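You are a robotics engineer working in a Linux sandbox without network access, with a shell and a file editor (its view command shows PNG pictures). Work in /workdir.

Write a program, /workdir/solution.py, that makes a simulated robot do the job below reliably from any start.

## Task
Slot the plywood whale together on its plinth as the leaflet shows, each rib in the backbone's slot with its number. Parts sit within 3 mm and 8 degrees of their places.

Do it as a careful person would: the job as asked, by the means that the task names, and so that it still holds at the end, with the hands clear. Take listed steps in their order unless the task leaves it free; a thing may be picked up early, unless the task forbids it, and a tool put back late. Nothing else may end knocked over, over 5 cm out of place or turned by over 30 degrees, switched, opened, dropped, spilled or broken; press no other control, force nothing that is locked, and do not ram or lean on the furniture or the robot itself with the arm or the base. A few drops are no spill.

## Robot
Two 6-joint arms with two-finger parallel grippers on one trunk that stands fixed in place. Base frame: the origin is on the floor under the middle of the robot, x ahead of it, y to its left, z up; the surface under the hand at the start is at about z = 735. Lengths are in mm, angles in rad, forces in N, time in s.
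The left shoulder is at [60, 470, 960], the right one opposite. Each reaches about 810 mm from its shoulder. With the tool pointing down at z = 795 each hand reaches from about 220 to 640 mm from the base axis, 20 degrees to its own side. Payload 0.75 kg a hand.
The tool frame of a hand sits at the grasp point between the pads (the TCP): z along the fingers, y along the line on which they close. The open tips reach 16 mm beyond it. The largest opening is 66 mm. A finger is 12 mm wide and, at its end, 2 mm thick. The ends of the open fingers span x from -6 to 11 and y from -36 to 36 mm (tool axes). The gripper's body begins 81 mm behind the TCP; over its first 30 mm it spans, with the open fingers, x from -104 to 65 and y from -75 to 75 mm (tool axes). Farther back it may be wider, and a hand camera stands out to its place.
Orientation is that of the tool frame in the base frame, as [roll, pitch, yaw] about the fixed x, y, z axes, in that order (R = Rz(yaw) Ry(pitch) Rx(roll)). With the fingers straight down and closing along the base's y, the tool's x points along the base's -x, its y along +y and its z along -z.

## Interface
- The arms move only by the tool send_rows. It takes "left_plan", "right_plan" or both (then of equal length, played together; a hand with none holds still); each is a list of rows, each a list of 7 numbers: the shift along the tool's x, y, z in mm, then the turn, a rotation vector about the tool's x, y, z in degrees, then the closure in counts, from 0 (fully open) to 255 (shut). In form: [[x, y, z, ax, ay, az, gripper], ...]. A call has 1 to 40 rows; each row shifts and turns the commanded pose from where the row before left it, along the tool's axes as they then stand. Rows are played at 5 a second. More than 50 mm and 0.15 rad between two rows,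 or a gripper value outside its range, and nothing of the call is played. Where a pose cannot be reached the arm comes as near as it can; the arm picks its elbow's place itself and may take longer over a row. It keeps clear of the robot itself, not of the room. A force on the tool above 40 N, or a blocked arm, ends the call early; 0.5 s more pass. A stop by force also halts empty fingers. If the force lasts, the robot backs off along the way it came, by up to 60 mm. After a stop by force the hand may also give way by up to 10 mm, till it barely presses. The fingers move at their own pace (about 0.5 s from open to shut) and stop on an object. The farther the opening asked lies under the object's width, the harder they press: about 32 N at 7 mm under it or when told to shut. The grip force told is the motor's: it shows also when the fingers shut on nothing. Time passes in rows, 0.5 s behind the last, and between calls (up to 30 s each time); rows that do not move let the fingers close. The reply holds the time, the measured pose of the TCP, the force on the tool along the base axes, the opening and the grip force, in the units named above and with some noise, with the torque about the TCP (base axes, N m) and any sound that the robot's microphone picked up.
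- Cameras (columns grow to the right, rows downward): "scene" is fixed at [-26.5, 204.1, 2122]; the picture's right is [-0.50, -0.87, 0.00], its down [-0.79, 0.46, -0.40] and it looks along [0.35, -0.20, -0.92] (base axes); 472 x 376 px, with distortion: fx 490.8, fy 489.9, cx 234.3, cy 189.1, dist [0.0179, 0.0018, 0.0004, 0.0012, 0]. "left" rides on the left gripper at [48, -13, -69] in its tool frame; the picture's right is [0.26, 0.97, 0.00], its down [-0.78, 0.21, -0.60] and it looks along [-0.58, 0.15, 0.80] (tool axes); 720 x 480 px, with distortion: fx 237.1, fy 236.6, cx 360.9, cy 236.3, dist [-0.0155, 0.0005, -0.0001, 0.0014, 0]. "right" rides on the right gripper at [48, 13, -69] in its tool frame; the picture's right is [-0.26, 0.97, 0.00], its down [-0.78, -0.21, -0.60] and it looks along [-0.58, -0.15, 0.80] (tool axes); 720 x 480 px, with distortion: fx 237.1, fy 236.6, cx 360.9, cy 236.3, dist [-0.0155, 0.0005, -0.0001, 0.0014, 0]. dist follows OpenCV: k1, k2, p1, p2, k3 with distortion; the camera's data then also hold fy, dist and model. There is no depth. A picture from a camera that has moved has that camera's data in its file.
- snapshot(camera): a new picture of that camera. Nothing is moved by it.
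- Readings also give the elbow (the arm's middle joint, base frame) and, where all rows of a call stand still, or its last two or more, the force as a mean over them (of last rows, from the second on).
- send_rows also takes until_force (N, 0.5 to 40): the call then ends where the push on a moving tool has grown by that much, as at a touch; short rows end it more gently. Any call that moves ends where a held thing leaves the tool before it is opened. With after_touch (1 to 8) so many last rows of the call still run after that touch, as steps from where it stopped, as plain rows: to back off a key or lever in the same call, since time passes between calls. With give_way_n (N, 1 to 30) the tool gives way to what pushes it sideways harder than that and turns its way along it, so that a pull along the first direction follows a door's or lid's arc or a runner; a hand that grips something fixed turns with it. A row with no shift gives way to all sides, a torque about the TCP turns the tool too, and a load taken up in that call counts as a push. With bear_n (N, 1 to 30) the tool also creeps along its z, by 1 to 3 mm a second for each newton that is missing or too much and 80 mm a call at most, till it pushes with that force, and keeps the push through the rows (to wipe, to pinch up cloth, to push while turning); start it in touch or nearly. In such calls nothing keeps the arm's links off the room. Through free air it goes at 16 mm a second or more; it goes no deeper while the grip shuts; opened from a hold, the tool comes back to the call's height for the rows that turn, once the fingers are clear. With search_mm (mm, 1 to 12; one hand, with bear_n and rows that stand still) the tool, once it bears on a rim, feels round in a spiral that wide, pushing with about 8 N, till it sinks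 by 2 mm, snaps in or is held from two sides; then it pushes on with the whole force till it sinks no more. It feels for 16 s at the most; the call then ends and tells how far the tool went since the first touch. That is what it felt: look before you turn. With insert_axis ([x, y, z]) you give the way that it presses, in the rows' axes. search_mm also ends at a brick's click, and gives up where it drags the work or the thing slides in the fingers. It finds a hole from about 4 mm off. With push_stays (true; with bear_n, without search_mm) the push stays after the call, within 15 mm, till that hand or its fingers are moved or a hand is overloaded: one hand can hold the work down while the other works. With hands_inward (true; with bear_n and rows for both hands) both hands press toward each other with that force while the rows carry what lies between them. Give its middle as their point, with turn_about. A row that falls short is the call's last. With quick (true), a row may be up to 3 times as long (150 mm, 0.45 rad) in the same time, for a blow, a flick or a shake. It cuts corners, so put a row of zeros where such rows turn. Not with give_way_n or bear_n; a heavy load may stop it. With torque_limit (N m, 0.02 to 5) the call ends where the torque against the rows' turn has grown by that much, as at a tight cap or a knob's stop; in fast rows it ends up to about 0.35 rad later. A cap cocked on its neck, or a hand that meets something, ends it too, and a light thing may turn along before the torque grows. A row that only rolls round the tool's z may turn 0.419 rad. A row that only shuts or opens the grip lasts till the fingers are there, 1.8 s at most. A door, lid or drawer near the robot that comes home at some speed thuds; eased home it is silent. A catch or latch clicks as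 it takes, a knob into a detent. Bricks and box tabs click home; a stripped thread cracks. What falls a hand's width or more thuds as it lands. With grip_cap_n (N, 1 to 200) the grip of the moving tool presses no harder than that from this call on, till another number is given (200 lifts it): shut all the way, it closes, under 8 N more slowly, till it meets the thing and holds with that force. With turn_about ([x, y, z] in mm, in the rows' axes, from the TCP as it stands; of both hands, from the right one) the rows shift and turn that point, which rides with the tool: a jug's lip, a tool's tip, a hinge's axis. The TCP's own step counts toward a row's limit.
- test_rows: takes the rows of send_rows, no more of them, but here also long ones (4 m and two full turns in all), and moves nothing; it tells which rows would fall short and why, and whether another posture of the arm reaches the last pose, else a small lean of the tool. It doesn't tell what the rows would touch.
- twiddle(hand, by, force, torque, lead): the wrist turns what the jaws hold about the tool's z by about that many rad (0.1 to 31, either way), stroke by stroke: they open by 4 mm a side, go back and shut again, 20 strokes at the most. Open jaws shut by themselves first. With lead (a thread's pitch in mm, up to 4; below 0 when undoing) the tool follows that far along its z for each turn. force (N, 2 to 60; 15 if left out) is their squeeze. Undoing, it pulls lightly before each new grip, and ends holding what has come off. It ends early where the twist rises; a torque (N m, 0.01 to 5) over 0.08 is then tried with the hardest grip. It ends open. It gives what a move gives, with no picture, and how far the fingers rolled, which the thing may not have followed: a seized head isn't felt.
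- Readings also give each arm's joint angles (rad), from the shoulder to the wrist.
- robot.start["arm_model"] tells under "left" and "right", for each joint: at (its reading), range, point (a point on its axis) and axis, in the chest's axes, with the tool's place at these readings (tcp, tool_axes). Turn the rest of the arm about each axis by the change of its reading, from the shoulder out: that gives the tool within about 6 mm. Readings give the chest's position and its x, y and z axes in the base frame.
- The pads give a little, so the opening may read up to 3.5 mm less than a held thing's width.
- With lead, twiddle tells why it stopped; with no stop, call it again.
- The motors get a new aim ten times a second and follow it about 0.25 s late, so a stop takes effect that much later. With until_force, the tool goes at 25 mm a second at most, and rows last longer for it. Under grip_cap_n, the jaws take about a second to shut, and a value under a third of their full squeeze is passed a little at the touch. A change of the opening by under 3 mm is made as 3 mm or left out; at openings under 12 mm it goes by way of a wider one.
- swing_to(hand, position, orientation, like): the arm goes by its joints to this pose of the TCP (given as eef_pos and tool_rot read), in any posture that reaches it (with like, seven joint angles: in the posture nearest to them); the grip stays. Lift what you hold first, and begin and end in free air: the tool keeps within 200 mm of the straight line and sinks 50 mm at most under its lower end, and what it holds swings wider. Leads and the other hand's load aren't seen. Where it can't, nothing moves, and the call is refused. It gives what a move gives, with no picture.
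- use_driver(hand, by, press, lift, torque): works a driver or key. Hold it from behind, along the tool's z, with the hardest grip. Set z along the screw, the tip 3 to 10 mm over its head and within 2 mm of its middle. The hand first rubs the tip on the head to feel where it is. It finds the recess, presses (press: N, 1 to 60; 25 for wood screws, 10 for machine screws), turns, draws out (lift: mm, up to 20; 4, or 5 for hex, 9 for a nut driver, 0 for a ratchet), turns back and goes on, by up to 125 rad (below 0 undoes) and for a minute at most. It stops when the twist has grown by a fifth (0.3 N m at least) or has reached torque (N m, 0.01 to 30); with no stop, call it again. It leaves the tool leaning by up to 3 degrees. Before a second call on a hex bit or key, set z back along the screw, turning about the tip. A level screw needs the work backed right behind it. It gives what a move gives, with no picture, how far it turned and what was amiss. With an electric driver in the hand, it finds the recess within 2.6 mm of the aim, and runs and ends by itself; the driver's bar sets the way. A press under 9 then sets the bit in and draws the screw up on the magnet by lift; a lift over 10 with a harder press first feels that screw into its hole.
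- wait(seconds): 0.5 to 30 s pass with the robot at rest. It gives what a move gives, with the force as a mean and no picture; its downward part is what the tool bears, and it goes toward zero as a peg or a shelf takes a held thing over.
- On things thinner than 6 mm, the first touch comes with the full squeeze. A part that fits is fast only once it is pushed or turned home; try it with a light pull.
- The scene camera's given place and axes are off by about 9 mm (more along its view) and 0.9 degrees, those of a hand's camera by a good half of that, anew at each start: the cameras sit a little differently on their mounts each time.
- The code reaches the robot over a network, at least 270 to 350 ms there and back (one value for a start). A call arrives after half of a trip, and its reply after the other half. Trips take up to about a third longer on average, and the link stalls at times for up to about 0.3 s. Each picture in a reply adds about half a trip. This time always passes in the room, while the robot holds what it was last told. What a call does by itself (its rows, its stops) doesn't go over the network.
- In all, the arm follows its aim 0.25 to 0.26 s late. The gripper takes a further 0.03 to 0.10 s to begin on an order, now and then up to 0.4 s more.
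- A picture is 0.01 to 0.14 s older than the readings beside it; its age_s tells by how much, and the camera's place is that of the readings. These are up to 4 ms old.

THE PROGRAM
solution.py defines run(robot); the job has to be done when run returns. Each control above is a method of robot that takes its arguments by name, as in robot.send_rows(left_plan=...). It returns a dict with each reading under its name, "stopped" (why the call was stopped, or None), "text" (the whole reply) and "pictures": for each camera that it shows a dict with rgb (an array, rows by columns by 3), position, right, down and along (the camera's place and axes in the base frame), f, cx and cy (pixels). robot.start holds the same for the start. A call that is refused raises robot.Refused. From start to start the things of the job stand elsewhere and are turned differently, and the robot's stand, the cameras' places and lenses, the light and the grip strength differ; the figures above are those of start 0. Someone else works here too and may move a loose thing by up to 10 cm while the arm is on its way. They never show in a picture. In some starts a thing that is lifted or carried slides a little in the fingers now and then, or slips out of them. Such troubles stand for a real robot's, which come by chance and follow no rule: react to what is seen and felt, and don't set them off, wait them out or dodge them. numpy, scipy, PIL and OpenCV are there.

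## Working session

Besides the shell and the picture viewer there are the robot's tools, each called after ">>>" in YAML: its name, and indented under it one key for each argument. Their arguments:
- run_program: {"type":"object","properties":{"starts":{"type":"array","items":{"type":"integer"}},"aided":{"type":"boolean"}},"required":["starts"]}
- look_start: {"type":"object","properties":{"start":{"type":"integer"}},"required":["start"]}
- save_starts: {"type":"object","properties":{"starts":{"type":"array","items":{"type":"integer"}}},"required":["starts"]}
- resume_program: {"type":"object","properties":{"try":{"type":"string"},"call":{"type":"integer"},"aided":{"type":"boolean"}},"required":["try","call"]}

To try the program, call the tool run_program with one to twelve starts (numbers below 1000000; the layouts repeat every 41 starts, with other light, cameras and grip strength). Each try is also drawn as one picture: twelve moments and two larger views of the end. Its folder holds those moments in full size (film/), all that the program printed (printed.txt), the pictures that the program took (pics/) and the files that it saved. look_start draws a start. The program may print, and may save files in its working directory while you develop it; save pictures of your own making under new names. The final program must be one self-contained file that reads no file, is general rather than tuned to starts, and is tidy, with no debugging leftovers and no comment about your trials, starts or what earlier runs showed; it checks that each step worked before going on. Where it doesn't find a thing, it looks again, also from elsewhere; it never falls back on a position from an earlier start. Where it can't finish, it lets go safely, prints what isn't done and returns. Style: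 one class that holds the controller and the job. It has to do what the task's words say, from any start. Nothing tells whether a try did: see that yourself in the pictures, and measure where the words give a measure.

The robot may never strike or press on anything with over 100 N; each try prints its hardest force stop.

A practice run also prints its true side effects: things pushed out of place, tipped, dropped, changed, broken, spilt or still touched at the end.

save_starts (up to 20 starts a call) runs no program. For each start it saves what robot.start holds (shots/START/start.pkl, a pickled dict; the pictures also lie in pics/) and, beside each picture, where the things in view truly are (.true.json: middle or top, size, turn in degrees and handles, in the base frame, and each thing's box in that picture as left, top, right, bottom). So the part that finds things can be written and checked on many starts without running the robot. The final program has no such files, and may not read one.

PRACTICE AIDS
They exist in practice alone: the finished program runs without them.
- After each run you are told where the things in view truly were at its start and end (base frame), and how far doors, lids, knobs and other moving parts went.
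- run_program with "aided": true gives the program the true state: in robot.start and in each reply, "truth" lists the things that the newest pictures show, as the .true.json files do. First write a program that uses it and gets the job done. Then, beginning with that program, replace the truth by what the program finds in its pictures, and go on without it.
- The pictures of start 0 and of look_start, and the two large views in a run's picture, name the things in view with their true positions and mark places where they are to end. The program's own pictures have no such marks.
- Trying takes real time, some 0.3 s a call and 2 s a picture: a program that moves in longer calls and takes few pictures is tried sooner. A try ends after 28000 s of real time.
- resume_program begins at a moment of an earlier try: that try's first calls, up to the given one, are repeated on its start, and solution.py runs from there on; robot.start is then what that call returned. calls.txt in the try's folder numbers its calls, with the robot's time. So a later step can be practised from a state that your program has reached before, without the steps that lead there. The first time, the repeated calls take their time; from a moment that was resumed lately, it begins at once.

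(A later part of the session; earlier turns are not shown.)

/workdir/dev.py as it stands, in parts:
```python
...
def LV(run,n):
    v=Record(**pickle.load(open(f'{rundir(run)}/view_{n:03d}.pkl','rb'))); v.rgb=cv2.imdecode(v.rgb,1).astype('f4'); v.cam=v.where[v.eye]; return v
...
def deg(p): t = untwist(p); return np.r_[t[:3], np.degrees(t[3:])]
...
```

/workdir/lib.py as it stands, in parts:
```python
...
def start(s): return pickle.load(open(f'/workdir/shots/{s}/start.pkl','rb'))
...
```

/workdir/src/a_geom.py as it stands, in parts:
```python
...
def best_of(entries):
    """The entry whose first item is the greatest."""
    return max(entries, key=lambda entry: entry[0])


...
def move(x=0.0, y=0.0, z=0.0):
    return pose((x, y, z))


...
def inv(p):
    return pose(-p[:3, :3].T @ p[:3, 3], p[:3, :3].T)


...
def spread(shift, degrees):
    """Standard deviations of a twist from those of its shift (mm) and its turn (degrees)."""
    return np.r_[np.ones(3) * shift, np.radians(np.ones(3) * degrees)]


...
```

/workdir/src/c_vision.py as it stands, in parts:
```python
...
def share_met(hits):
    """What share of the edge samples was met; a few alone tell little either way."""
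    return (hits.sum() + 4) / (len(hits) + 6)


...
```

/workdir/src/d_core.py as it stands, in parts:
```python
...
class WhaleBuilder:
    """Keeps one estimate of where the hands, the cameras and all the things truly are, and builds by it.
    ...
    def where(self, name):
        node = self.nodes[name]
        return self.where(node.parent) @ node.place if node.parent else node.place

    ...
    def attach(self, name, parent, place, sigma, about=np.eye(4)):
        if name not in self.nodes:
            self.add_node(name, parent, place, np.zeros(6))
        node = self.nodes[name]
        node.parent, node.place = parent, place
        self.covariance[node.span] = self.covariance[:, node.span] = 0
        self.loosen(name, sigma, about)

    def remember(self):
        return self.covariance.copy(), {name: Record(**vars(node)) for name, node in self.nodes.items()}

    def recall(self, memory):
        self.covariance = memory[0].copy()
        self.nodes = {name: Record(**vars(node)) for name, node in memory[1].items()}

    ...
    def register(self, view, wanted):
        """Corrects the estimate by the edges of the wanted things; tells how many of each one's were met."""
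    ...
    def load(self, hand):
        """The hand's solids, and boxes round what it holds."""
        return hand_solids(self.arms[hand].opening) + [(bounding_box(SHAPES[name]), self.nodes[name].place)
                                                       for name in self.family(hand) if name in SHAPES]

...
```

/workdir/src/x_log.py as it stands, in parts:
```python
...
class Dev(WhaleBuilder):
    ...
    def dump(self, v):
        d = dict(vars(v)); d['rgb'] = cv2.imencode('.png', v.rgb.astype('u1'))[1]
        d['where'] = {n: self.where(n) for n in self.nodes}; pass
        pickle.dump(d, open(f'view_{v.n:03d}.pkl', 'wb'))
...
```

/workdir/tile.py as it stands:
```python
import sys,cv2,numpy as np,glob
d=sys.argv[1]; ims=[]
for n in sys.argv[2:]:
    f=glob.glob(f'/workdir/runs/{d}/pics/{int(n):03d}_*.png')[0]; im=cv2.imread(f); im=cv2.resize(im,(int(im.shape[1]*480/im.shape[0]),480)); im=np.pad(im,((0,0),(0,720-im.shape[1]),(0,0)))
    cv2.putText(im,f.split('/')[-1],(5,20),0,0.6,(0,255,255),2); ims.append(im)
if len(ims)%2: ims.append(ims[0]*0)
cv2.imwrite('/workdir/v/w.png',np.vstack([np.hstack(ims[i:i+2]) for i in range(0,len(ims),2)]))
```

```bash
cd /workdir; export OMP_NUM_THREADS=1; grep "^locate\|^found\|^fingers" runs/041_start24/log.txt | cut -c1-110; grep -h "^fingers" runs/041_*/log.txt runs/038*/log.txt| tr '\n' ';' | sed 's/fingers //g'; echo; grep "reg" runs/041_start29/log.txt | tail -18 | cut -c1-120; python - <<'E'
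import pickle,numpy as np
W=pickle.load(open('worlds.pkl','rb'))
for s in (20,23,24,27):
    f=pickle.load(open(f'runs/041_start{s}/found.pkl','rb')); f['leaflet']=f['rest']; W[s]=f
    print(s,{n:(p[:2,3].round().tolist(),round(np.degrees(np.arctan2(p[1,0],p[0,0])))) for n,p in f.items()})
for s in (175,96):
    W[s%41]['block']=pickle.load(open(f'runs/037_start{s}/found.pkl','rb'))['block']
pickle.dump(W,open('worlds.pkl','wb'))
E
cat vw.py | head -30; ls runs/041_start29/pics
```

```text
fingers left [0.98 0.98 0.71 0.65 0.98 0.98]
fingers right [0.98 0.98 0.98 0.98 0.99 0.98]
locate plinth [0.21 0.58] [-135.39  -47.11    0.      0.      0.      5.  ]
locate plinth [0.21 0.95] [136.78  48.76   0.     0.     0.     5.  ]
locate plinth [0.9 0.9] [-1.5  3.   0.   0.   0.   0. ]
locate plinth [0.53 0.52] [ 3.  -1.5 -0.   0.   0.   0. ]
locate rest [0.16 0.16 0.22 0.93 0.64 0.63] [ 20.65 -31.56   0.     0.     0.    -7.  ]
locate rest [0.17 0.19 0.15 0.49 0.48 0.44] [94.68 18.3   0.    0.    0.   -7.  ]
locate plinth [0.93 0.93] [0. 0. 0. 0. 0. 0.]
locate plinth [0.53 0.47] [ 0.    1.52 -0.    0.    0.    0.  ]
locate left rack [0.08 0.89] [39.  94.5  0.   0.   0.   1.5]
locate left rack [0.09 0.28] [-46.66 175.38   0.     0.     0.     1.5 ]
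locate left rack [0.9 0.9] [-0. -0.  0.  0.  0. -0.]
locate left rack [0.33 0.13] [77.61 45.01 -0.    0.    0.   -3.  ]
locate plinth [0.93 0.93] [-1.58 17.05  0.    0.    0.   -5.  ]
locate plinth [0.66 0.65] [  0.04 -16.85   0.     0.     0.    -1.5 ]
locate right rack [0.06 0.87] [ 69.22 -77.48   0.     0.     0.   -12.  ]
locate right rack [0.07 0.15] [14.41 61.59  0.    0.    0.   -8.  ]
locate right rack [0.91 0.91] [-0.   1.5  0.   0.   0.  -0. ]
locate right rack [0.56 0.5 ] [  1.5 162.    0.    0.    0.    0. ]
locate block [0.08 0.91] [ 98.79  51.13   0.     0.     0.   -13.5 ]
locate block [0.1  0.33] [-96.67 -48.68   0.     0.     0.   -35.5 ]
locate block [0.94 0.96] [0.05 0.01 0.   0.   0.   1.5 ]
locate block [0.37 0.36] [ -0.03   1.43   0.     0.     0.   -13.5 ]
found plinth 0.85 [  6.18 -30.88   0.     0.     0.     0.  ]
found rest 0.85 [-3.07  3.07  0.    0.    0.   -0.  ]
found block 0.91 [-0.  0. -0.  0.  0.  0.]
found left rack 0.8 [-3.19 -3.19  0.    0.    0.    0.  ]
found right rack 0.8 [ 3.36 -0.   -0.    0.    0.    0.  ]
left [0.98 0.98 0.98 0.98 0.98 0.98];right [0.99 0.99 0.98 0.98 0.98 0.98];left [0.99 0.99 0.99 0.99 0.99 0.99];right [0.52 0.51 0.93 0.94 0.94 0.94];left [0.98 0.98 0.71 0.65 0.98 0.98];right [0.98 0.98 0.98 0.98 0.99 0.98];left [0.98 0.98 0.84 0.79 0.68 0.68];right [0.98 0.98 0.98 0.97 0.97 0.98];left [0.98 0.99 0.98 0.99 0.99 0.99];right [0.3  0.3  0.61 0.63 0.7  0.7 ];left [0.98 0.98 0.75 0.66 0.98 0.98];right [0.98 0.98 0.98 0.98 0.98 0.98];left [0.98 0.98 0.64 0.65 0.98 0.98];right [0.98 0.98 0.98 0.98 0.98 0.98];left [0.98 0.98 0.71 0.65 0.98 0.98];right [0.98 0.98 0.98 0.98 0.98 0.98];left [0.98 0.98 0.81 0.78 0.64 0.6 ];right [0.98 0.98 0.98 0.98 0.98 0.98];left [0.98 0.98 0.98 0.98 0.98 0.98];right [0.98 0.98 0.98 0.98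 0.98 0.98];left [0.98 0.98 0.64 0.62 0.99 0.99];right [0.97 0.97 0.97 0.97 0.98 0.97];left [0.98 0.98 0.77 0.7  0.98 0.98];right [0.98 0.98 0.98 0.98 0.45 0.54];left [0.78 0.78 0.98 0.98 0.98 0.98];right [0.76 0.73 0.97 0.98 0.56 0.61];left [0.98 0.99 0.98 0.98 0.98 0.98];right [0.98 0.98 0.98 0.98 0.98 0.98];left [0.97 0.97 0.97 0.97 0.97 0.97];right [0.98 0.98 0.98 0.98 0.98 0.98];left [0.98 0.98 0.83 0.83 0.98 0.98];right [0.98 0.98 0.98 0.98 0.98 0.98];left [0.98 0.98 0.84 0.82 0.99 0.99];right [0.98 0.98 0.73 0.69 0.98 0.98];
  reg 3 right camera right:122/153 moved [ 12.28   0.81 -29.12  -0.29   0.13  -0.  ]
  reg 4 right camera right:7/161 moved [-0.15 -0.12  0.39 -0.02 -0.03 -0.11]
  reg 5 right camera right:4/178 moved [-0.03 -0.02  0.08 -0.   -0.01 -0.01]
  reg 3 right camera right:122/153 moved [ 12.28   0.81 -29.12  -0.29   0.13  -0.  ]
  reg 5 right camera right:7/177 moved [-0.18 -0.11  0.46  0.05  0.    0.01]
  reg 4 right camera right:4/157 moved [-0.   -0.    0.01 -0.    0.01  0.  ]
  reg 4 right camera right:132/147 moved [  6.58  -1.52 -17.    -0.31   0.33   0.04]
  reg 3 right camera right:60/151 moved [-1.18 -1.52  3.68 -0.35 -0.05 -1.05]
  reg 5 right camera right:84/155 moved [-0.34 -0.26  0.89 -0.46 -0.12 -0.54]
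  reg 4 right camera right:132/147 moved [  6.58  -1.52 -17.    -0.31   0.33   0.04]
  reg 5 right camera right:84/154 moved [-1.77 -2.12  5.2  -0.7  -0.19 -1.75]
  reg 3 right camera right:68/151 moved [-0.15 -0.29  0.56  0.08 -0.   -0.1 ]
  reg 5 right camera right:144/157 moved [ 3.46 -4.11 -9.6  -0.3   0.32 -0.58]
  reg 3 right camera right:84/151 moved [ 0.21 -0.39 -0.21 -0.74 -0.01 -0.54]
  reg 4 right camera right:84/133 moved [ 0.03  0.   -0.07 -0.04 -0.   -0.02]
  reg 5 right camera right:144/157 moved [ 3.46 -4.11 -9.6  -0.3   0.32 -0.58]
  reg 4 right camera right:86/136 moved [ 0.18 -0.17 -0.34 -0.44 -0.04 -0.28]
  reg 3 right camera right:83/151 moved [ 0.08 -0.25 -0.   -0.43  0.01 -0.34]
20 {'plinth': ([493.0, 141.0], -88), 'rest': ([603.0, 106.0], -91), 'block': ([382.0, 132.0], -91), 'left rack': ([546.0, 502.0], -77), 'right rack': ([467.0, -266.0], -75), 'leaflet': ([603.0, 106.0], -91)}
23 {'plinth': ([458.0, 174.0], -89), 'rest': ([613.0, 110.0], -80), 'block': ([330.0, 64.0], -90), 'left rack': ([530.0, 485.0], -97), 'right rack': ([533.0, -255.0], -83), 'leaflet': ([613.0, 110.0], -80)}
24 {'plinth': ([422.0, 180.0], 94), 'rest': ([541.0, 167.0], -94), 'block': ([298.0, 41.0], -96), 'left rack': ([535.0, 527.0], -85), 'right rack': ([436.0, -245.0], -98), 'leaflet': ([541.0, 167.0], -94)}
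27 {'plinth': ([475.0, -47.0], -86), 'rest': ([621.0, -96.0], -90), 'block': ([336.0, -129.0], -100), 'left rack': ([522.0, 309.0], -98), 'right rack': ([484.0, -444.0], -76), 'leaflet': ([621.0, -96.0], -90)}
"""python vw.py RUN N N N ... : model edges over dumped views -> v/w.png"""
from dev import *
def over(v,zoom=1,only=None,plain=False):
    eye=inv(v.where[v.eye]); names=[n for n in v.where if n in SHAPES and n not in('leaflet','trunk')]
    bodies=[(SHAPES[n],eye@v.where[n]) for n in names]; k=len(bodies)
    for h in HANDS: bodies+=[(s,eye@v.where[h]@p) for s,p in (jaws(v.opening[h],"mask") if h in v.eye else hand_solids(v.opening[h]))]
    s=edge_samples(v,bodies,range(k),3)
    if plain: s.pixel=s.pixel[:0]
    im=draw(v,s,zoom,flip='scene' not in v.eye); cv2.putText(im,str(v.n),(6,22),0,.7,(255,255,0),2); return im
if __name__=='__main__':
    a=sys.argv[2:]; z=1
    if a[0][0]=='z': z=float(a.pop(0)[1:])
    ims=[over(LV(sys.argv[1],int(n.rstrip('p'))),z,plain=n.endswith('p')) for n in a]
    h,w=max(i.shape[0] for i in ims),max(i.shape[1] for i in ims)
    ims=[cv2.copyMakeBorder(i,0,h-i.shape[0],0,w-i.shape[1],0) for i in ims]
    save('w',tile(ims,min(len(ims),2)))
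000_left.json
000_left.png
000_right.json
000_right.png
000_scene.json
000_scene.png
004_left.json
004_left.png
006_left.json
006_left.png
009_left.json
009_left.png
015_right.json
015_right.png
017_right.json
017_right.png
020_right.json
020_right.png
```

```bash
cd /workdir; export OMP_NUM_THREADS=1; grep "^[lr] t" runs/041_start29/log.txt | cut -c1-140; python tile.py 041_start29 15 17 20 9
```

```text
l t 8.5 at [ 451.6  403.7 1124. ] lag [-25   5  10  41 -16 -31] sag [-23  -8  14  32 -14 -27] F [5.6, -1.7, 3.5] op 65.9  
l t 10.7 at [ 451.5  404.2 1123.7] lag [-28   4  11  48 -17 -33] sag [-23  -8  14  32 -14 -27] F [4.7, -1.7, 1.8] op 19.2  
l t 13.3 at [ 451.   405.  1123.3] lag [-30   3  13  47 -16 -36] sag [-23  -8  14  32 -14 -27] F [4.2, 0.8, -0.1] op 40.2  
l t 15.8 at [ 450.9  405.5 1123.5] lag [-29   3  13  42 -14 -33] sag [-23  -8  14  32 -14 -27] F [3.4, -0.2, 1.8] op 65.9  
l t 21.4 at [302.1 559.3 998.4] lag [-11   2   4  22 -13 -20] sag [-16  12  11  26 -11 -23] F [1.5, 0.5, 1.9] op 65.9  
r t 25.5 at [ 450.6 -397.  1127.8] lag [-6  8 -5 -5  7  1] sag [-2 -5  2 -2  4 -1] F [6.3, 2.3, 2.6] op 65.9  
r t 27.7 at [ 450.  -398.9 1127.4] lag [ -8   6   0  12   8 -19] sag [-2 -5  2 -2  4 -1] F [2.7, 0.5, 0.0] op 20.0  
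r t 30.5 at [ 449.8 -397.5 1127.2] lag [-6  6 -1 -2  6 -2] sag [-2 -5  2 -2  4 -1] F [3.2, 2.3, 1.2] op 40.0  
r t 33.0 at [ 449.7 -397.5 1127. ] lag [-5  5  0 -5  4 -2] sag [-2 -5  2 -2  4 -1] F [2.4, 1.2, 1.3] op 65.9  
```

View /workdir/v/w.png

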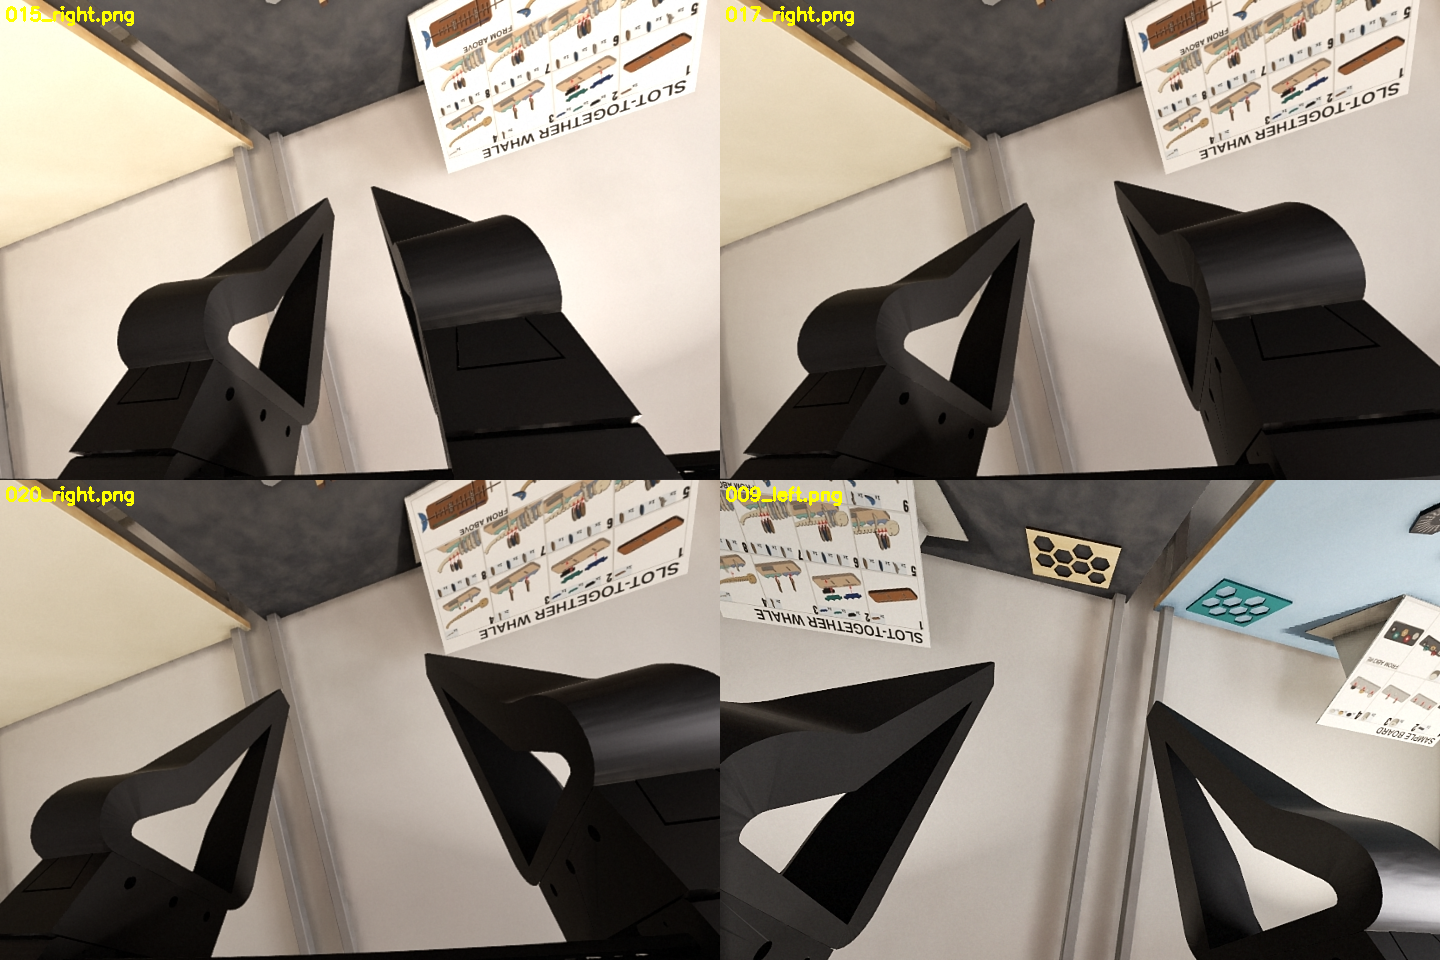

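```bash
cd /workdir; export OMP_NUM_THREADS=1; cat dev.py; cat rc.py; ls runs | cut -c1-3 | uniq -c | tail -12; du -sh runs; df -h /workdir | tail -1
```

```text
import sys
from lib import *
exec(''.join(open(f).read() for f in sorted(glob.glob('/workdir/src/[a-w]_*.py'))))
np.set_printoptions(precision=2,suppress=True,linewidth=170)
_o=open('/workdir/old/dev1.py').read(); exec(_o[_o.index('def V('):_o.index('def calib_mount')].replace("getattr(s,'support',np.ones(len(P)))","getattr(s,'support',getattr(s,'hit',np.ones(len(P))))")); exec(_o[_o.index('def shape_ba'):])
def rundir(run): return glob.glob(f'/workdir/runs/{run:03d}_*' if isinstance(run,int) else f'/workdir/runs/{run}')[0]
def LV(run,n):
    v=Record(**pickle.load(open(f'{rundir(run)}/view_{n:03d}.pkl','rb'))); v.rgb=cv2.imdecode(v.rgb,1).astype('f4'); v.cam=v.where[v.eye]; return v
def show(v,gamma=.8,flip=True):
    im=(255*(v.rgb/255)**gamma).astype('u1'); im=np.ascontiguousarray(im[::-1,::-1] if flip and 'scene' not in v.eye else im); cv2.putText(im,str(v.n),(6,22),0,.7,(0,255,0),2); return im
def say(*a): print(*a)
def deg(p): t = untwist(p); return np.r_[t[:3], np.degrees(t[3:])]
def fitpart(v,name,place,shape=None,sig=spread(6,3),extra=(),reaches=(30,12,6,3,3)):
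    """6-dof fit of one mesh; place: model->camera"""
    shape=shape or SHAPES[name]; c=move(*shape.points.mean(0)); gain=adjoint(c)*sig; state=np.zeros(6)
    for r in reaches:
        s=refine(v,[(shape,place)]+list(extra),[0],{0:gain},state,r); place=place@twist(gain@(s.state-state)); state=s.state
    return place,s
"""python rc.py RUN NAME N...: recognise offline"""
from vw import *
def restore(run,n):
    v=LV(run,n); k=n
    while not hasattr(LV(run,k),'before'): k-=1
    u=LV(run,k); b=WhaleBuilder.__new__(WhaleBuilder); b.arms=u.before[1]; b.recall(u.before[0]); b.missing=set()
    if k!=n:
        for h,arm in b.arms.items():
            arm.reading=b.reading_for(h,v.where[h]); nd=b.nodes[h]; nd.place,nd.basis=true_tool(arm,arm.reading,nd.errors); b.loosen(h,spread(.7,.3)); arm.opening=v.opening[h]
        for m,nd in b.nodes.items():
            if m in SHAPES and nd.parent in HANDS and apart(b.where(m),v.where[m])>10: nd.parent=None
        for m,nd in b.nodes.items():
            if m in SHAPES: nd.place=inv(v.where[nd.parent])@v.where[m] if nd.parent else v.where[m]
    return b,v
if __name__=='__main__':
    name=sys.argv[2]; ims=[]
    for n in sys.argv[3:]:
        b,v=restore(sys.argv[1],int(n)); p=b.where(name); b.missing.add(name)
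        ok=b.recognise(v,name,p[:2,3]); print(n,ok,b.nodes[name].parent,deg(b.where(name)))
        v.where={k:b.where(k) for k in b.nodes}; ims.append(over(v))
    save('w',tile(ims,2))
      8 030
     12 031
      6 032
     10 033
      8 034
      8 035
     12 036
     12 037
     12 038
     11 039
      1 040
      5 041
41G	runs
/dev/vda        252G   43G   39G  53% /
```

```bash
cd /workdir; export OMP_NUM_THREADS=1; for d in runs/0[012]* runs/03[0-3]*; do find $d -name 'view_*.pkl' ! -name 'view_00[0-5].pkl' -delete; rm -rf $d/pics; done; du -sh runs; cat > fc.py <<'E'
from dev import *
import time
def trial(run,first):
    vs=[LV(run,first+k) for k in range(3)]; u=vs[0]; hand=u.eye.split()[0]
    b=WhaleBuilder.__new__(WhaleBuilder); b.arms=u.before[1]; b.recall(u.before[0]); before=b.remember(); cam=hand+' camera'; nom=b.nodes[cam].place
    out=[]
    for along,order in product((-20,-10,0,10,20),((2,1,0),(0,1,2))):
        b.attach(cam,hand,nom@move(z=along),spread(4,0.5))
        sh=np.mean([share_met(b.register(vs[k],[hand]).hit) for k in order]); out.append((sh,deg(inv(nom)@b.nodes[cam].place))); b.recall(before)
    best=best_of(out); print(run,hand,np.round([o[0] for o in out],2),best[1],flush=True)
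for r in sys.argv[1:]:
    for f in (0,3): trial(r,f)
E
python fc.py 041_start29 041_start23 041_start24 $(cd runs; ls -d 038_*) 2>&1 | cut -c1-150
```

```text
21G	runs
Traceback (most recent call last):
  File "/workdir/fc.py", line 12, in <module>
    for f in (0,3): trial(r,f)
                    ~~~~~^^^^^
  File "/workdir/fc.py", line 5, in trial
    b=WhaleBuilder.__new__(WhaleBuilder); b.arms=u.before[1]; b.recall(u.before[0]); before=b.remember(); cam=hand+' camera'; nom=b.nodes[cam].place
                                                 ^^^^^^^^
AttributeError: 'types.SimpleNamespace' object has no attribute 'before'
```

```bash
cd /workdir; export OMP_NUM_THREADS=1; cat > fc.py <<'E'
from dev import *
import time
class R: pass
r=R(); r.start=start(0); b=WhaleBuilder(r); before=b.remember()
def trial(run,first):
    vs=[LV(run,first+k) for k in range(3)]; u=vs[0]; hand=u.eye.split()[0]; cam=hand+' camera'; nom=inv(u.where[hand])@u.where[cam]
    out=[]; t=time.time()
    for along,order in product((-20,-10,0,10,20),((2,1,0),(0,1,2))):
        b.attach(cam,hand,nom@move(z=along),spread(4,0.5))
        sh=np.mean([share_met(b.register(vs[k],[hand]).hit) for k in order]); out.append((sh,deg(inv(nom)@b.nodes[cam].place))); b.recall(before)
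    best=best_of(out); print(run,hand,np.round([o[0] for o in out],2),best[1],round(time.time()-t,1),flush=True)
for r in sys.argv[1:]:
    for f in (0,3): trial(r,f)
E
python fc.py 041_start29 041_start23 041_start24 $(cd runs; ls -d 038_*) 2>&1 | cut -c1-150
```

```text
041_start29 left [0.41 0.89 0.99 0.98 0.99 0.98 0.55 0.78 0.62 0.61] [ 3.2  -2.44  0.41 -0.02  0.14 -0.1 ] 1.2
041_start29 right [0.98 0.97 0.98 0.97 0.7  0.97 0.7  0.52 0.7  0.31] [  3.78   1.8  -10.6   -0.37  -0.14  -0.22] 1.0
041_start23 left [0.35 0.35 0.4  0.99 0.99 0.99 0.99 0.8  0.5  0.78] [ 4.32 -1.37  4.22 -0.44  0.29 -0.52] 1.1
041_start23 right [0.09 0.15 0.27 0.16 0.94 0.21 0.94 0.93 0.45 0.49] [ 1.24  4.3  11.71 -0.08  0.13  0.24] 1.2
041_start24 left [0.39 0.93 0.98 0.98 0.98 0.99 0.53 0.98 0.54 0.41] [ 2.96 -2.33  0.84  0.27  0.17 -0.28] 1.2
041_start24 right [0.09 0.14 0.25 0.17 0.98 0.98 0.98 0.98 0.98 0.98] [ 3.23  1.91  9.35 -0.46 -0.27 -0.09] 1.1
038_start205 left [0.75 0.86 0.98 0.98 0.98 0.98 0.52 0.98 0.53 0.73] [-1.84 -2.76 -1.07  0.81  0.1  -0.26] 1.2
038_start205 right [0.78 0.97 0.98 0.98 0.98 0.98 0.68 0.98 0.3  0.32] [-3.26 -2.54 -4.31 -0.28  0.1   0.29] 1.0
038_start206 left [0.38 0.36 0.52 0.95 0.98 0.98 0.98 0.98 0.55 0.52] [-0.21  4.81  6.15  0.12  0.24  0.37] 1.2
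038_start206 right [0.45 0.93 0.98 0.97 0.98 0.98 0.98 0.98 0.65 0.97] [-0.71 -0.68  4.93  0.09 -0.47  0.13] 1.1
038_start208 left [0.43 0.92 0.98 0.98 0.98 0.98 0.98 0.77 0.54 0.47] [-1.63  4.2   0.79 -0.34  0.16  0.01] 1.2
038_start208 right [0.42 0.96 0.98 0.98 0.98 0.98 0.56 0.97 0.58 0.97] [ 1.75  2.88  2.05  0.26 -0.26  0.34] 1.0
038_start209 left [0.46 0.97 0.98 0.98 0.6  0.98 0.6  0.84 0.57 0.34] [-5.26  4.55 -2.03 -0.23  0.22 -0.42] 1.2
038_start209 right [0.45 0.93 0.98 0.98 0.98 0.98 0.98 0.98 0.54 0.97] [-0.78  0.27  3.35  0.51 -0.29 -0.03] 1.1
038_start210 left [0.38 0.45 0.98 0.98 0.98 0.98 0.98 0.78 0.98 0.64] [4.03 4.79 1.16 0.1  0.62 0.06] 1.2
038_start210 right [0.24 0.47 0.44 0.97 0.98 0.98 0.98 0.98 0.51 0.69] [-2.54  4.39  9.05 -0.44 -0.12  0.76] 1.2
038_start211 left [0.98 0.38 0.98 0.98 0.99 0.98 0.61 0.69 0.62 0.41] [ 2.72  5.21 -5.29  0.3   0.14 -0.32] 1.2
038_start211 right [0.91 0.96 0.98 0.97 0.97 0.97 0.7  0.97 0.69 0.46] [-2.14  1.73 -4.06 -0.05  0.19 -0.45] 1.1
038_start212 left [0.98 0.93 0.98 0.97 0.98 0.98 0.67 0.98 0.67 0.34] [-1.09 -1.29 -2.99 -0.04 -0.19  0.29] 1.1
038_start212 right [0.2  0.41 0.24 0.98 0.98 0.98 0.54 0.98 0.51 0.97] [ 6.31  0.05  7.12 -0.06 -0.06 -0.11] 1.1
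038_start213 left [0.38 0.38 0.98 0.98 0.98 0.98 0.65 0.77 0.65 0.48] [ 4.8   3.25 -5.67 -0.18  0.4  -0.3 ] 1.2
038_start213 right [0.15 0.4  0.31 0.96 0.98 0.43 0.62 0.75 0.47 0.59] [ 4.04  5.75  7.84  0.31 -0.04 -0.08] 1.1
038_start216 left [0.22 0.45 0.98 0.98 0.98 0.98 0.98 0.7  0.54 0.58] [ 2.18  2.95  4.54 -0.02  0.48  0.36] 1.2
038_start216 right [0.45 0.87 0.98 0.97 0.98 0.98 0.7  0.98 0.7  0.97] [ 0.49 -6.06 -0.96  0.67 -0.   -0.16] 1.1
038_start217 left [0.17 0.23 0.25 0.3  0.42 0.98 0.97 0.98 0.97 0.5 ] [ 1.74  3.17 14.46  0.2  -0.36  0.62] 1.3
038_start217 right [0.18 0.37 0.37 0.98 0.98 0.98 0.52 0.98 0.68 0.33] [ 2.29 -2.82  6.84  0.48  0.09  0.3 ] 1.1
038_start219 left [0.98 0.98 0.98 0.98 0.98 0.98 0.61 0.98 0.62 0.33] [ -4.31  -3.59 -12.56  -0.19   0.17  -0.08] 1.1
038_start219 right [0.22 0.32 0.48 0.97 0.98 0.98 0.98 0.98 0.98 0.62] [-1.65  4.23 10.99 -0.55  0.3   0.  ] 1.1
038_start222 left [0.18 0.88 0.46 0.98 0.99 0.98 0.99 0.98 0.99 0.98] [-5.63 -0.55 10.07  0.05 -0.29  0.33] 1.1
038_start222 right [0.92 0.97 0.98 0.98 0.98 0.98 0.71 0.98 0.71 0.3 ] [-2.7   2.67 -4.55  0.18 -0.5  -0.09] 1.1
```

```bash
cd /workdir && ls && wc src/*.py && cat build.sh && cat src/d_core.py
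```

```text
F.pkl
G6.pkl
ba2.py
base.py
bone.pkl
bone2.pkl
build.sh
cal.pkl
cal2.pkl
cams.pkl
cm.py
dev.py
ed.py
ex_a.py
ex_b.py
ex_c.py
ex_d.py
ex_e.py
ex_f.py
exp
fake.py
fc.py
final.py
fing.pkl
fluke.pkl
fv.py
held.pkl
id1.py
id2.py
id3.py
id4.py
id5.py
ih.sh
ja.py
jp.py
jumps.py
kin.py
lg.sh
lib.py
mounts.pkl
mv.py
nx.sh
old
parts.pkl
parts.py
pics
pl.py
rackfr.pkl
rc.py
rk.py
runs
shots
shp.py
sl.py
sm.sh
solution.py
src
ss.py
st.py
start0
t.py
t2.py
t3.py
t4.py
tile.py
v
vw.py
worlds.pkl
zm.py
   310   1643  12386 src/a_geom.py
   268   2200  14728 src/b_model.py
   318   2130  16745 src/c_vision.py
   363   2193  19026 src/d_core.py
   136    968   8130 src/e_plan.py
   573   3159  29132 src/f_job.py
    53    333   3155 src/x_log.py
    22    111   1106 src/y_drop.py
    15     80    833 src/y_move.py
     8     20    209 src/y_stop.py
     7     21    188 src/y_surv.py
  2073  12858 105638 total
#!/bin/bash
cd /workdir; cat src/[a-w]_*.py > solution.py; for f in "$@"; do cat $f >> solution.py; done; python -c "import ast;ast.parse(open('solution.py').read())"


# ---------------------------------------------------------------- the controller and the job

HANDS = ("left", "right")
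SIDE = {"left": 1, "right": -1}
OTHER = {"left": "right", "right": "left"}
GRIP_COUNTS = ((0, 8.0, 18.9, 34.9, 49.9, 65.9), (255, 225, 180, 120, 60, 0))
UP = np.array([0.0, 0.0, 1.0])
HAND_OVER_COST = 8.0
MOST_ATTEMPTS = 6
EASY_REACH = 480.0

# What stands on the table: about where (seen from the plinth), how far from there along its own x and y (mm),
# and how much turned (degrees).
STATIONS = {"plinth": (None, (200, 150), 25), "rest": ((0, 150), (140, 90), 20), "block": ((35, -195), (180, 120), 40),
            "left rack": ((-380, 40), (120, 170), 40), "right rack": ((360, 50), (120, 170), 40)}

# Where to look for a part that is lost.
TABLE_SPOTS = sorted(product((300, 440, 580), range(-560, 561, 160)), key=lambda spot: abs(spot[1]) + spot[0])


class Trouble(Exception):
    """A step did not work out."""


# A picture that shows too little for a fit is as much a setback as a step that fails.
SETBACKS = (Trouble, ValueError, cv2.error)


class WhaleBuilder:
    """Keeps one estimate of where the hands, the cameras and all the things truly are, and builds by it.

    Each of them is a node with a place in its parent's frame. All their errors share one
    covariance, and every picture narrows it.
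    """

    def __init__(self, robot):
        self.robot = robot
        self.nodes, self.arms, self.covariance = {}, {}, np.zeros((0, 0))
        self.grasps = {name: list(grasps_of(name, face_grasps, edge_grasps)) for name in SEATS}
        self.flat_grasps = {name: list(grasps_of(name, flat_grasps)) for name in SEATS}
        self.missing, self.pulls_left = set(), 3
        start = robot.start
        chest = pose(start["chest position"], np.transpose(start["chest axes"]))
        for hand in HANDS:
            reading = self.reading_in(start, hand)
            arm = self.arms[hand] = arm_geometry(start["arm_model"][hand], chest)
            arm.command, arm.reading, arm.grip, arm.grasp, arm.way_out = reading, reading, 0, None, None
            arm.habits, arm.doubt = np.r_[np.zeros(6), FRICTION], np.diag(np.r_[np.full(6, 0.015), FRICTION / 6] ** 2)
            self.add_node(hand, None, reading, ARM_ERRORS)
            self.add_node(hand + " camera", hand, inv(reading) @ make_view(start["pictures"][hand]).pose,
                          spread((4, 4, 10), 0.5))
        self.add_node("scene camera", None, make_view(start["pictures"]["scene"]).pose, spread((9, 9, 15), 0.9))
        self.add_node("trunk", None, chest, np.zeros(6))
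        self.take_readings(start)

    # ------------------------------------------------------------ where things are

    def add_node(self, name, parent, place, sigma):
        first = len(self.covariance)
        self.covariance = block_diag(self.covariance, np.diag(sigma ** 2))
        self.nodes[name] = Record(parent=parent, place=place, basis=np.eye(6),
                                  errors=np.zeros(len(sigma)), span=slice(first, first + len(sigma)))

    def where(self, name):
        node = self.nodes[name]
        return self.where(node.parent) @ node.place if node.parent else node.place

    def frontal(self, name):
        """The frame of a thing on the table, turned half round where its y would point at the robot."""
        return self.where(name) @ turn("z", 180 if self.where(name)[0, 1] < 0 else 0)

    def slopes(self, name):
        """How a node twists, in the base frame, with each of the errors."""
        node = self.nodes[name]
        slopes = self.slopes(node.parent) if node.parent else np.zeros((6, len(self.covariance)))
        slopes[:, node.span] += adjoint(self.where(name)) @ node.basis
        return slopes

    def family(self, name):
        """A node and all that rides on it."""
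        return [name] + [member for child, node in self.nodes.items() if node.parent == name
                         for member in self.family(child)]

    def correct(self, errors):
        for node in self.nodes.values():
            node.errors = node.errors + errors[node.span]
            node.place = node.place @ twist(node.basis @ errors[node.span])
        for hand, arm in self.arms.items():
            self.nodes[hand].place = self.tool_for(hand, arm.reading)

    def loosen(self, name, sigma, about=np.eye(4)):
        """Allows that a node has twisted by about sigma, about a frame given in its own."""
        first, root = self.nodes[name].span.start, adjoint(about) * sigma
        self.covariance[first:first + 6, first:first + 6] += root @ root.T

    def attach(self, name, parent, place, sigma, about=np.eye(4)):
        if name not in self.nodes:
            self.add_node(name, parent, place, np.zeros(6))
        node = self.nodes[name]
        node.parent, node.place = parent, place
        self.covariance[node.span] = self.covariance[:, node.span] = 0
        self.loosen(name, sigma, about)

    def remember(self):
        return self.covariance.copy(), {name: Record(**vars(node)) for name, node in self.nodes.items()}

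    def recall(self, memory):
        self.covariance = memory[0].copy()
        self.nodes = {name: Record(**vars(node)) for name, node in memory[1].items()}

    @staticmethod
    def reading_in(reply, hand):
        return pose(reply[hand + "_eef_pos"], Rotation.from_euler("xyz", reply[hand + "_tool_rot"]).as_matrix())

    def take_readings(self, reply):
        for hand, arm in self.arms.items():
            reading, node = self.reading_in(reply, hand), self.nodes[hand]
            self.loosen(hand, spread(0.5, 0.2) * np.sqrt(min(apart(arm.reading, reading) / 150, 1)))
            arm.reading, arm.opening = reading, reply[hand + "_opening"]
            node.place, node.basis = true_tool(arm, reading, node.errors)

    def tool_for(self, hand, reading):
        return true_tool(self.arms[hand], reading, self.nodes[hand].errors)[0]

    def reading_for(self, hand, tool):
        """What the arm reads when its tool is truly at this pose."""
        reading = tool
        for _ in range(3):
            reading = reading @ inv(self.tool_for(hand, reading)) @ tool
        return reading

    # ------------------------------------------------------------ looking

    def picture(self, camera):
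        view = make_view(self.robot.snapshot(camera=camera)["pictures"][camera])
        view.eye, view.opening = camera + " camera", {hand: arm.opening for hand, arm in self.arms.items()}
        return view

    def bodies(self, view, wanted):
        """All that may show in a view, as (name of its node, mesh, pose)."""
        bodies = [(name, SHAPES[name], self.where(name)) for name in self.nodes if name in SHAPES and name != "leaflet"]
        for hand, opening in view.opening.items():
            own = view.eye in self.family(hand)
            solids = jaws(opening, "shown" if hand in wanted else "mask") if own else hand_solids(opening, "mask")
            bodies += [(hand, shape, self.where(hand) @ place) for shape, place in solids]
        return bodies

    def register(self, view, wanted):
        """Corrects the estimate by the edges of the wanted things; tells how many of each one's were met."""
        def relative(name, place):
            return adjoint(inv(place)) @ (self.slopes(name) - self.slopes(view.eye))

        scale = np.array([1, 1, 1, 60, 60, 60])[:, None]
        seen = np.vstack([scale * relative(name, self.where(name)) for name in wanted])
        variances, directions = np.linalg.eigh(seen @ self.covariance @ seen.T)
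        free = variances > 0.02 ** 2
        gain = self.covariance @ seen.T @ directions[:, free] / np.sqrt(variances[free])
        state, reach = np.zeros(free.sum()), 60
        while True:
            bodies, eye = self.bodies(view, wanted), inv(self.where(view.eye))
            chosen = [k for k, body in enumerate(bodies) if body[0] in wanted]
            samples = refine(view, [(shape, eye @ place) for _, shape, place in bodies], chosen,
                             {k: relative(bodies[k][0], bodies[k][2]) @ gain for k in chosen}, state, reach)
            self.correct(gain @ (samples.state - state))
            if samples.reach <= 3:
                break
            state, reach = samples.state, 12 if samples.reach > 20 else 6 if samples.reach > 7 else 3
        self.covariance -= gain @ (np.eye(len(state)) - np.linalg.inv(samples.info)) @ gain.T
        samples.names = np.array([body[0] for body in bodies])[samples.body]
        return samples

    def search(self, view, name, span, angles):
        """Finds a thing on the table within span of its estimate, by how it looks from above."""
        eye, start, score = self.where(view.eye), self.where(name), 0
        bodies = [(SHAPES[member], self.where(member)) for member in self.family(name)]
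        points = np.vstack([apply(inv(level(start, 0)) @ place, shape.points) for shape, place in bodies])
        middle = level(start, 0) @ move(*(points[:, :2].min(0) + points[:, :2].max(0)) / 2, np.median(points[:, 2]))
        cell = max(1.5, np.linalg.norm(middle[:3, 3] - eye[:3, 3]) / view.focal[0])
        shift = np.eye(4)
        for span, angles in ((span, angles), (15, np.arange(-6, 6.1, 1.5))):
            score, step = best_match(view, eye, [(shape, shift @ place) for shape, place in bodies],
                                     shift @ middle, span, angles, cell)
            shift = step @ shift
        return score, shift @ start

    def observe(self, name, eye, place, sigma):
        """Takes in that a thing looks to lie at this place on the table from this camera."""
        rows = [0, 1, 5]
        for _ in range(2):
            now = self.where(name)
            seen = (adjoint(inv(now)) @ (self.slopes(name) - self.slopes(eye)))[rows]
            gain = self.covariance @ seen.T @ np.linalg.inv(seen @ self.covariance @ seen.T + np.diag(sigma[rows] ** 2))
            relative = inv(self.where(eye)) @ place
            self.correct(gain @ untwist(inv(now) @ place)[rows])
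            place = self.where(eye) @ relative
        self.covariance -= gain @ seen @ self.covariance

    # ------------------------------------------------------------ moving

    def play(self, hand, commands, opening=None, pace=30.0, still=2, free=False):
        """Sends the commanded pose through these poses, by at most `pace` mm a row."""
        arm, poses = self.arms[hand], []
        if opening is not None:
            arm.grip = int(round(np.interp(opening, *GRIP_COUNTS)))
        last, start = arm.command, arm.reading
        for goal in commands:
            step = untwist(inv(last) @ goal)
            count = int(np.ceil(max(np.linalg.norm(step[:3]) / pace, np.linalg.norm(step[3:]) / min(0.13, pace / 100))))
            poses += [between(last, goal, (k + 1) / count) for k in range(count)]
            last = goal
        poses += [last] * still
        for first in range(0, len(poses), 40):
            rows, before = [], arm.command
            for goal in poses[first:first + 40]:
                step = untwist(inv(arm.command) @ goal)
                shift, degrees = step[:3].round(1), np.degrees(step[3:]).round(2)
                rows.append([*shift.tolist(), *degrees.tolist(), arm.grip])
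                arm.command = arm.command @ twist(np.r_[shift, np.radians(degrees)])
            try:
                reply = self.robot.send_rows(**{hand + "_plan": rows})
            except self.robot.Refused as refusal:
                arm.command = before
                raise Trouble(f"a move of the {hand} arm was refused: {refusal}") from refusal
            self.take_readings(reply)
            if reply["stopped"] or "out of reach" in reply["text"]:
                arm.command = arm.reading
                raise Trouble(f"the {hand} arm stopped short: {reply['stopped'] or 'out of reach'}")
        if free:
            learn_habits(arm, [joints_for(arm, step) for step in (start, *poses)], joints_for(arm, arm.reading))

    def steer(self, hand, focus, goal, way, free=True):
        """Takes a frame that rides on the tool to a goal near by, exactly across `way` and fairly so along it.

        The command is the one that does best over the likely cases of the soft joints.
        """
        arm, along = self.arms[hand], goal[:3, :3].T @ way
        now = joints_for(arm, arm.reading)
        wanted = joints_for(arm, raised(arm, self.reading_for(hand, goal @ inv(focus)), 0))
        weights = block_diag(np.eye(3) - 0.45 * np.outer(along, along), np.eye(3) * 70)
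        levers, cases = weights @ adjoint(inv(focus)) @ joint_axes(arm, wanted), joint_cases(arm, wanted)

        def misses(push):
            return ((come_to_rest(cases, now, [now + push - arm.habits[:6]]) - wanted) @ levers.T).ravel()

        full = wanted - now + np.sign(wanted - now) * arm.habits[6:]
        movers = np.ones(6), (0, 1, 0, 1, 1, 1), (0, 1, 1, 1, 1, 1), (1, 1, 0, 1, 1, 1), (0, 0, 0, 1, 1, 1)
        fits = [least_squares(misses, full * used, x_scale=FRICTION, ftol=1e-3, method="lm") for used in movers]
        push = min(fits, key=lambda fit: fit.cost).x
        self.play(hand, [tool_at(arm, now + push - arm.habits[:6])], pace=15, free=free)

    def advance(self, hand, focus, goal, way, stride=4.0, free=True):
        """Takes a frame that rides on the tool along `way` to its goal, stride by stride; tells whether it got there.

        The aim never runs far ahead of the hand, so the push on an obstacle stays gentle.
        """
        def left():
            return (goal[:3, 3] - (self.where(hand) @ focus)[:3, 3]) @ way

        aim = least = left()
        idle = 0
        while idle < 3:
            aim = aim - aim / np.ceil(aim / stride) if aim > 0.01 else min(aim, 0) - 1.5 * (least > 1.2)
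            aim = max(aim, left() - stride - (5 if free else 2.5))
            self.steer(hand, focus, move(*(-aim * way)) @ goal, way, free)
            if left() < 1.2:
                return True
            idle = 0 if left() < least - 0.7 else idle + 1
            least = min(least, left())
        return False

    def trim(self, hand, focus, goal, way, within):
        """Steers again, a few times at most, while a frame that rides on the tool lies beside its goal."""
        for _ in range(3):
            if np.linalg.norm(np.cross((self.where(hand) @ focus - goal)[:3, 3], way)) < within:
                break
            self.steer(hand, focus, goal, way, False)

    def relax(self, hand):
        """Takes back what the arm presses with."""
        arm = self.arms[hand]
        self.play(hand, [tool_at(arm, joints_for(arm, arm.reading) - arm.habits[:6])], pace=10)

    def back_off(self, hand, careful, farther=45):
        """Draws the hand out of its work, in small strides for the first stretch."""
        arm, start = self.arms[hand], self.where(hand)
        way, arm.way_out = arm.way_out, None
        self.relax(hand)
        self.advance(hand, PAD, move(*(careful * way)) @ start @ PAD, way, 6, False)
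        self.steer(hand, PAD, raised(arm, move(*((careful + farther) * way)) @ start, 0) @ PAD, way)

    def margin(self, hand, tool):
        return reach_margin(self.arms[hand], self.reading_for(hand, tool))

    def obstacles(self, hand, ignore=()):
        """What a hand may run into: points all over the things, and the big convex things."""
        names = [name for name in self.nodes if name in SHAPES and name not in [*ignore, *self.family(hand)]]
        points = [apply(self.where(name), SKIN_POINTS[name]) for name in names]
        other = OTHER[hand]
        if other not in ignore:
            points.append(apply(self.where(other), hand_points(self.arms[other].opening)))
        return np.vstack(points), [(SHAPES[name], self.where(name)) for name in names if name in CONVEX]

    def load(self, hand):
        """The hand's solids, and boxes round what it holds."""
        return hand_solids(self.arms[hand].opening) + [(bounding_box(SHAPES[name]), self.nodes[name].place)
                                                       for name in self.family(hand) if name in SHAPES]

    @staticmethod
    def clearance(solids, tool, obstacles):
        """How far solids that ride on the tool stay from the table and the obstacles."""
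        points, convex = obstacles
        points = apply(inv(tool), points)
        own = np.vstack([apply(place, shape.points) for shape, place in solids])
        points = points[((points > own.min(0) - 40) & (points < own.max(0) + 40)).all(1)]
        corners = apply(tool, own)
        return min(40, corners[:, 2].min() - TABLE_TOP,
                   *[gap(shape, apply(inv(place), points)) for shape, place in solids],
                   *[gap(shape, apply(inv(place), corners)) for shape, place in convex])

    def route(self, hand, tool):
        """A way to a pose through free air: up, over with all joints turning evenly, and down; or None."""
        arm, solids, obstacles = self.arms[hand], self.load(hand), self.obstacles(hand)
        ends = arm.command, self.reading_for(hand, tool)
        routes = []
        for height in (0, 30, 60, 100, 150, 220):
            top = min(end[2, 3] for end in ends) + height
            start, goal = [raised(arm, end, max(top - end[2, 3], 0)) for end in ends]
            first, last = joints_for(arm, start), joints_for(arm, goal)
            count = int(abs(last - first).max() / 0.08) + 6
            over = [tool_at(arm, joints) for joints in np.linspace(first, last, count)]
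            path = [ends[0], between(ends[0], start, 0.5), *over, between(goal, ends[1], 0.5), ends[1]]
            room = min(self.clearance(solids, self.tool_for(hand, step), obstacles)
                       + max(0, 25 - min(apart(step, end) for end in ends) / 2) for step in path)
            routes.append((room, path))
            if room > 30:
                break
        room, path = best_of(routes)
        return path if room >= 15 else None

    def travel(self, hand, tool, opening=None):
        path = self.route(hand, tool)
        if path is None:
            raise Trouble(f"the {hand} hand finds no free way")
        self.play(hand, path, opening, 40, free=True)

    def calibrate_fingers(self, hand):
        """Finds how the camera sits by the fingers' outline against the room."""
        self.travel(hand, facing((450, SIDE[hand] * 400, 1130), 0, pitch=50))
        views, fits = [], []
        for opening in (19, 40, 66):
            self.play(hand, [], opening, still=5)
            views.append(self.picture(hand))
        before = self.remember()
        for order in permutations(views):
            fits.append((np.mean([share_met(self.register(view, [hand]).hit) for view in order]), self.remember()))
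            self.recall(before)
        share, memory = best_of(fits)
        say('fingers', hand, np.round([fit[0] for fit in fits], 2))
        if share < 0.75:
            raise Trouble(f"the {hand} camera does not show its fingers as it should")
        self.recall(memory)
```

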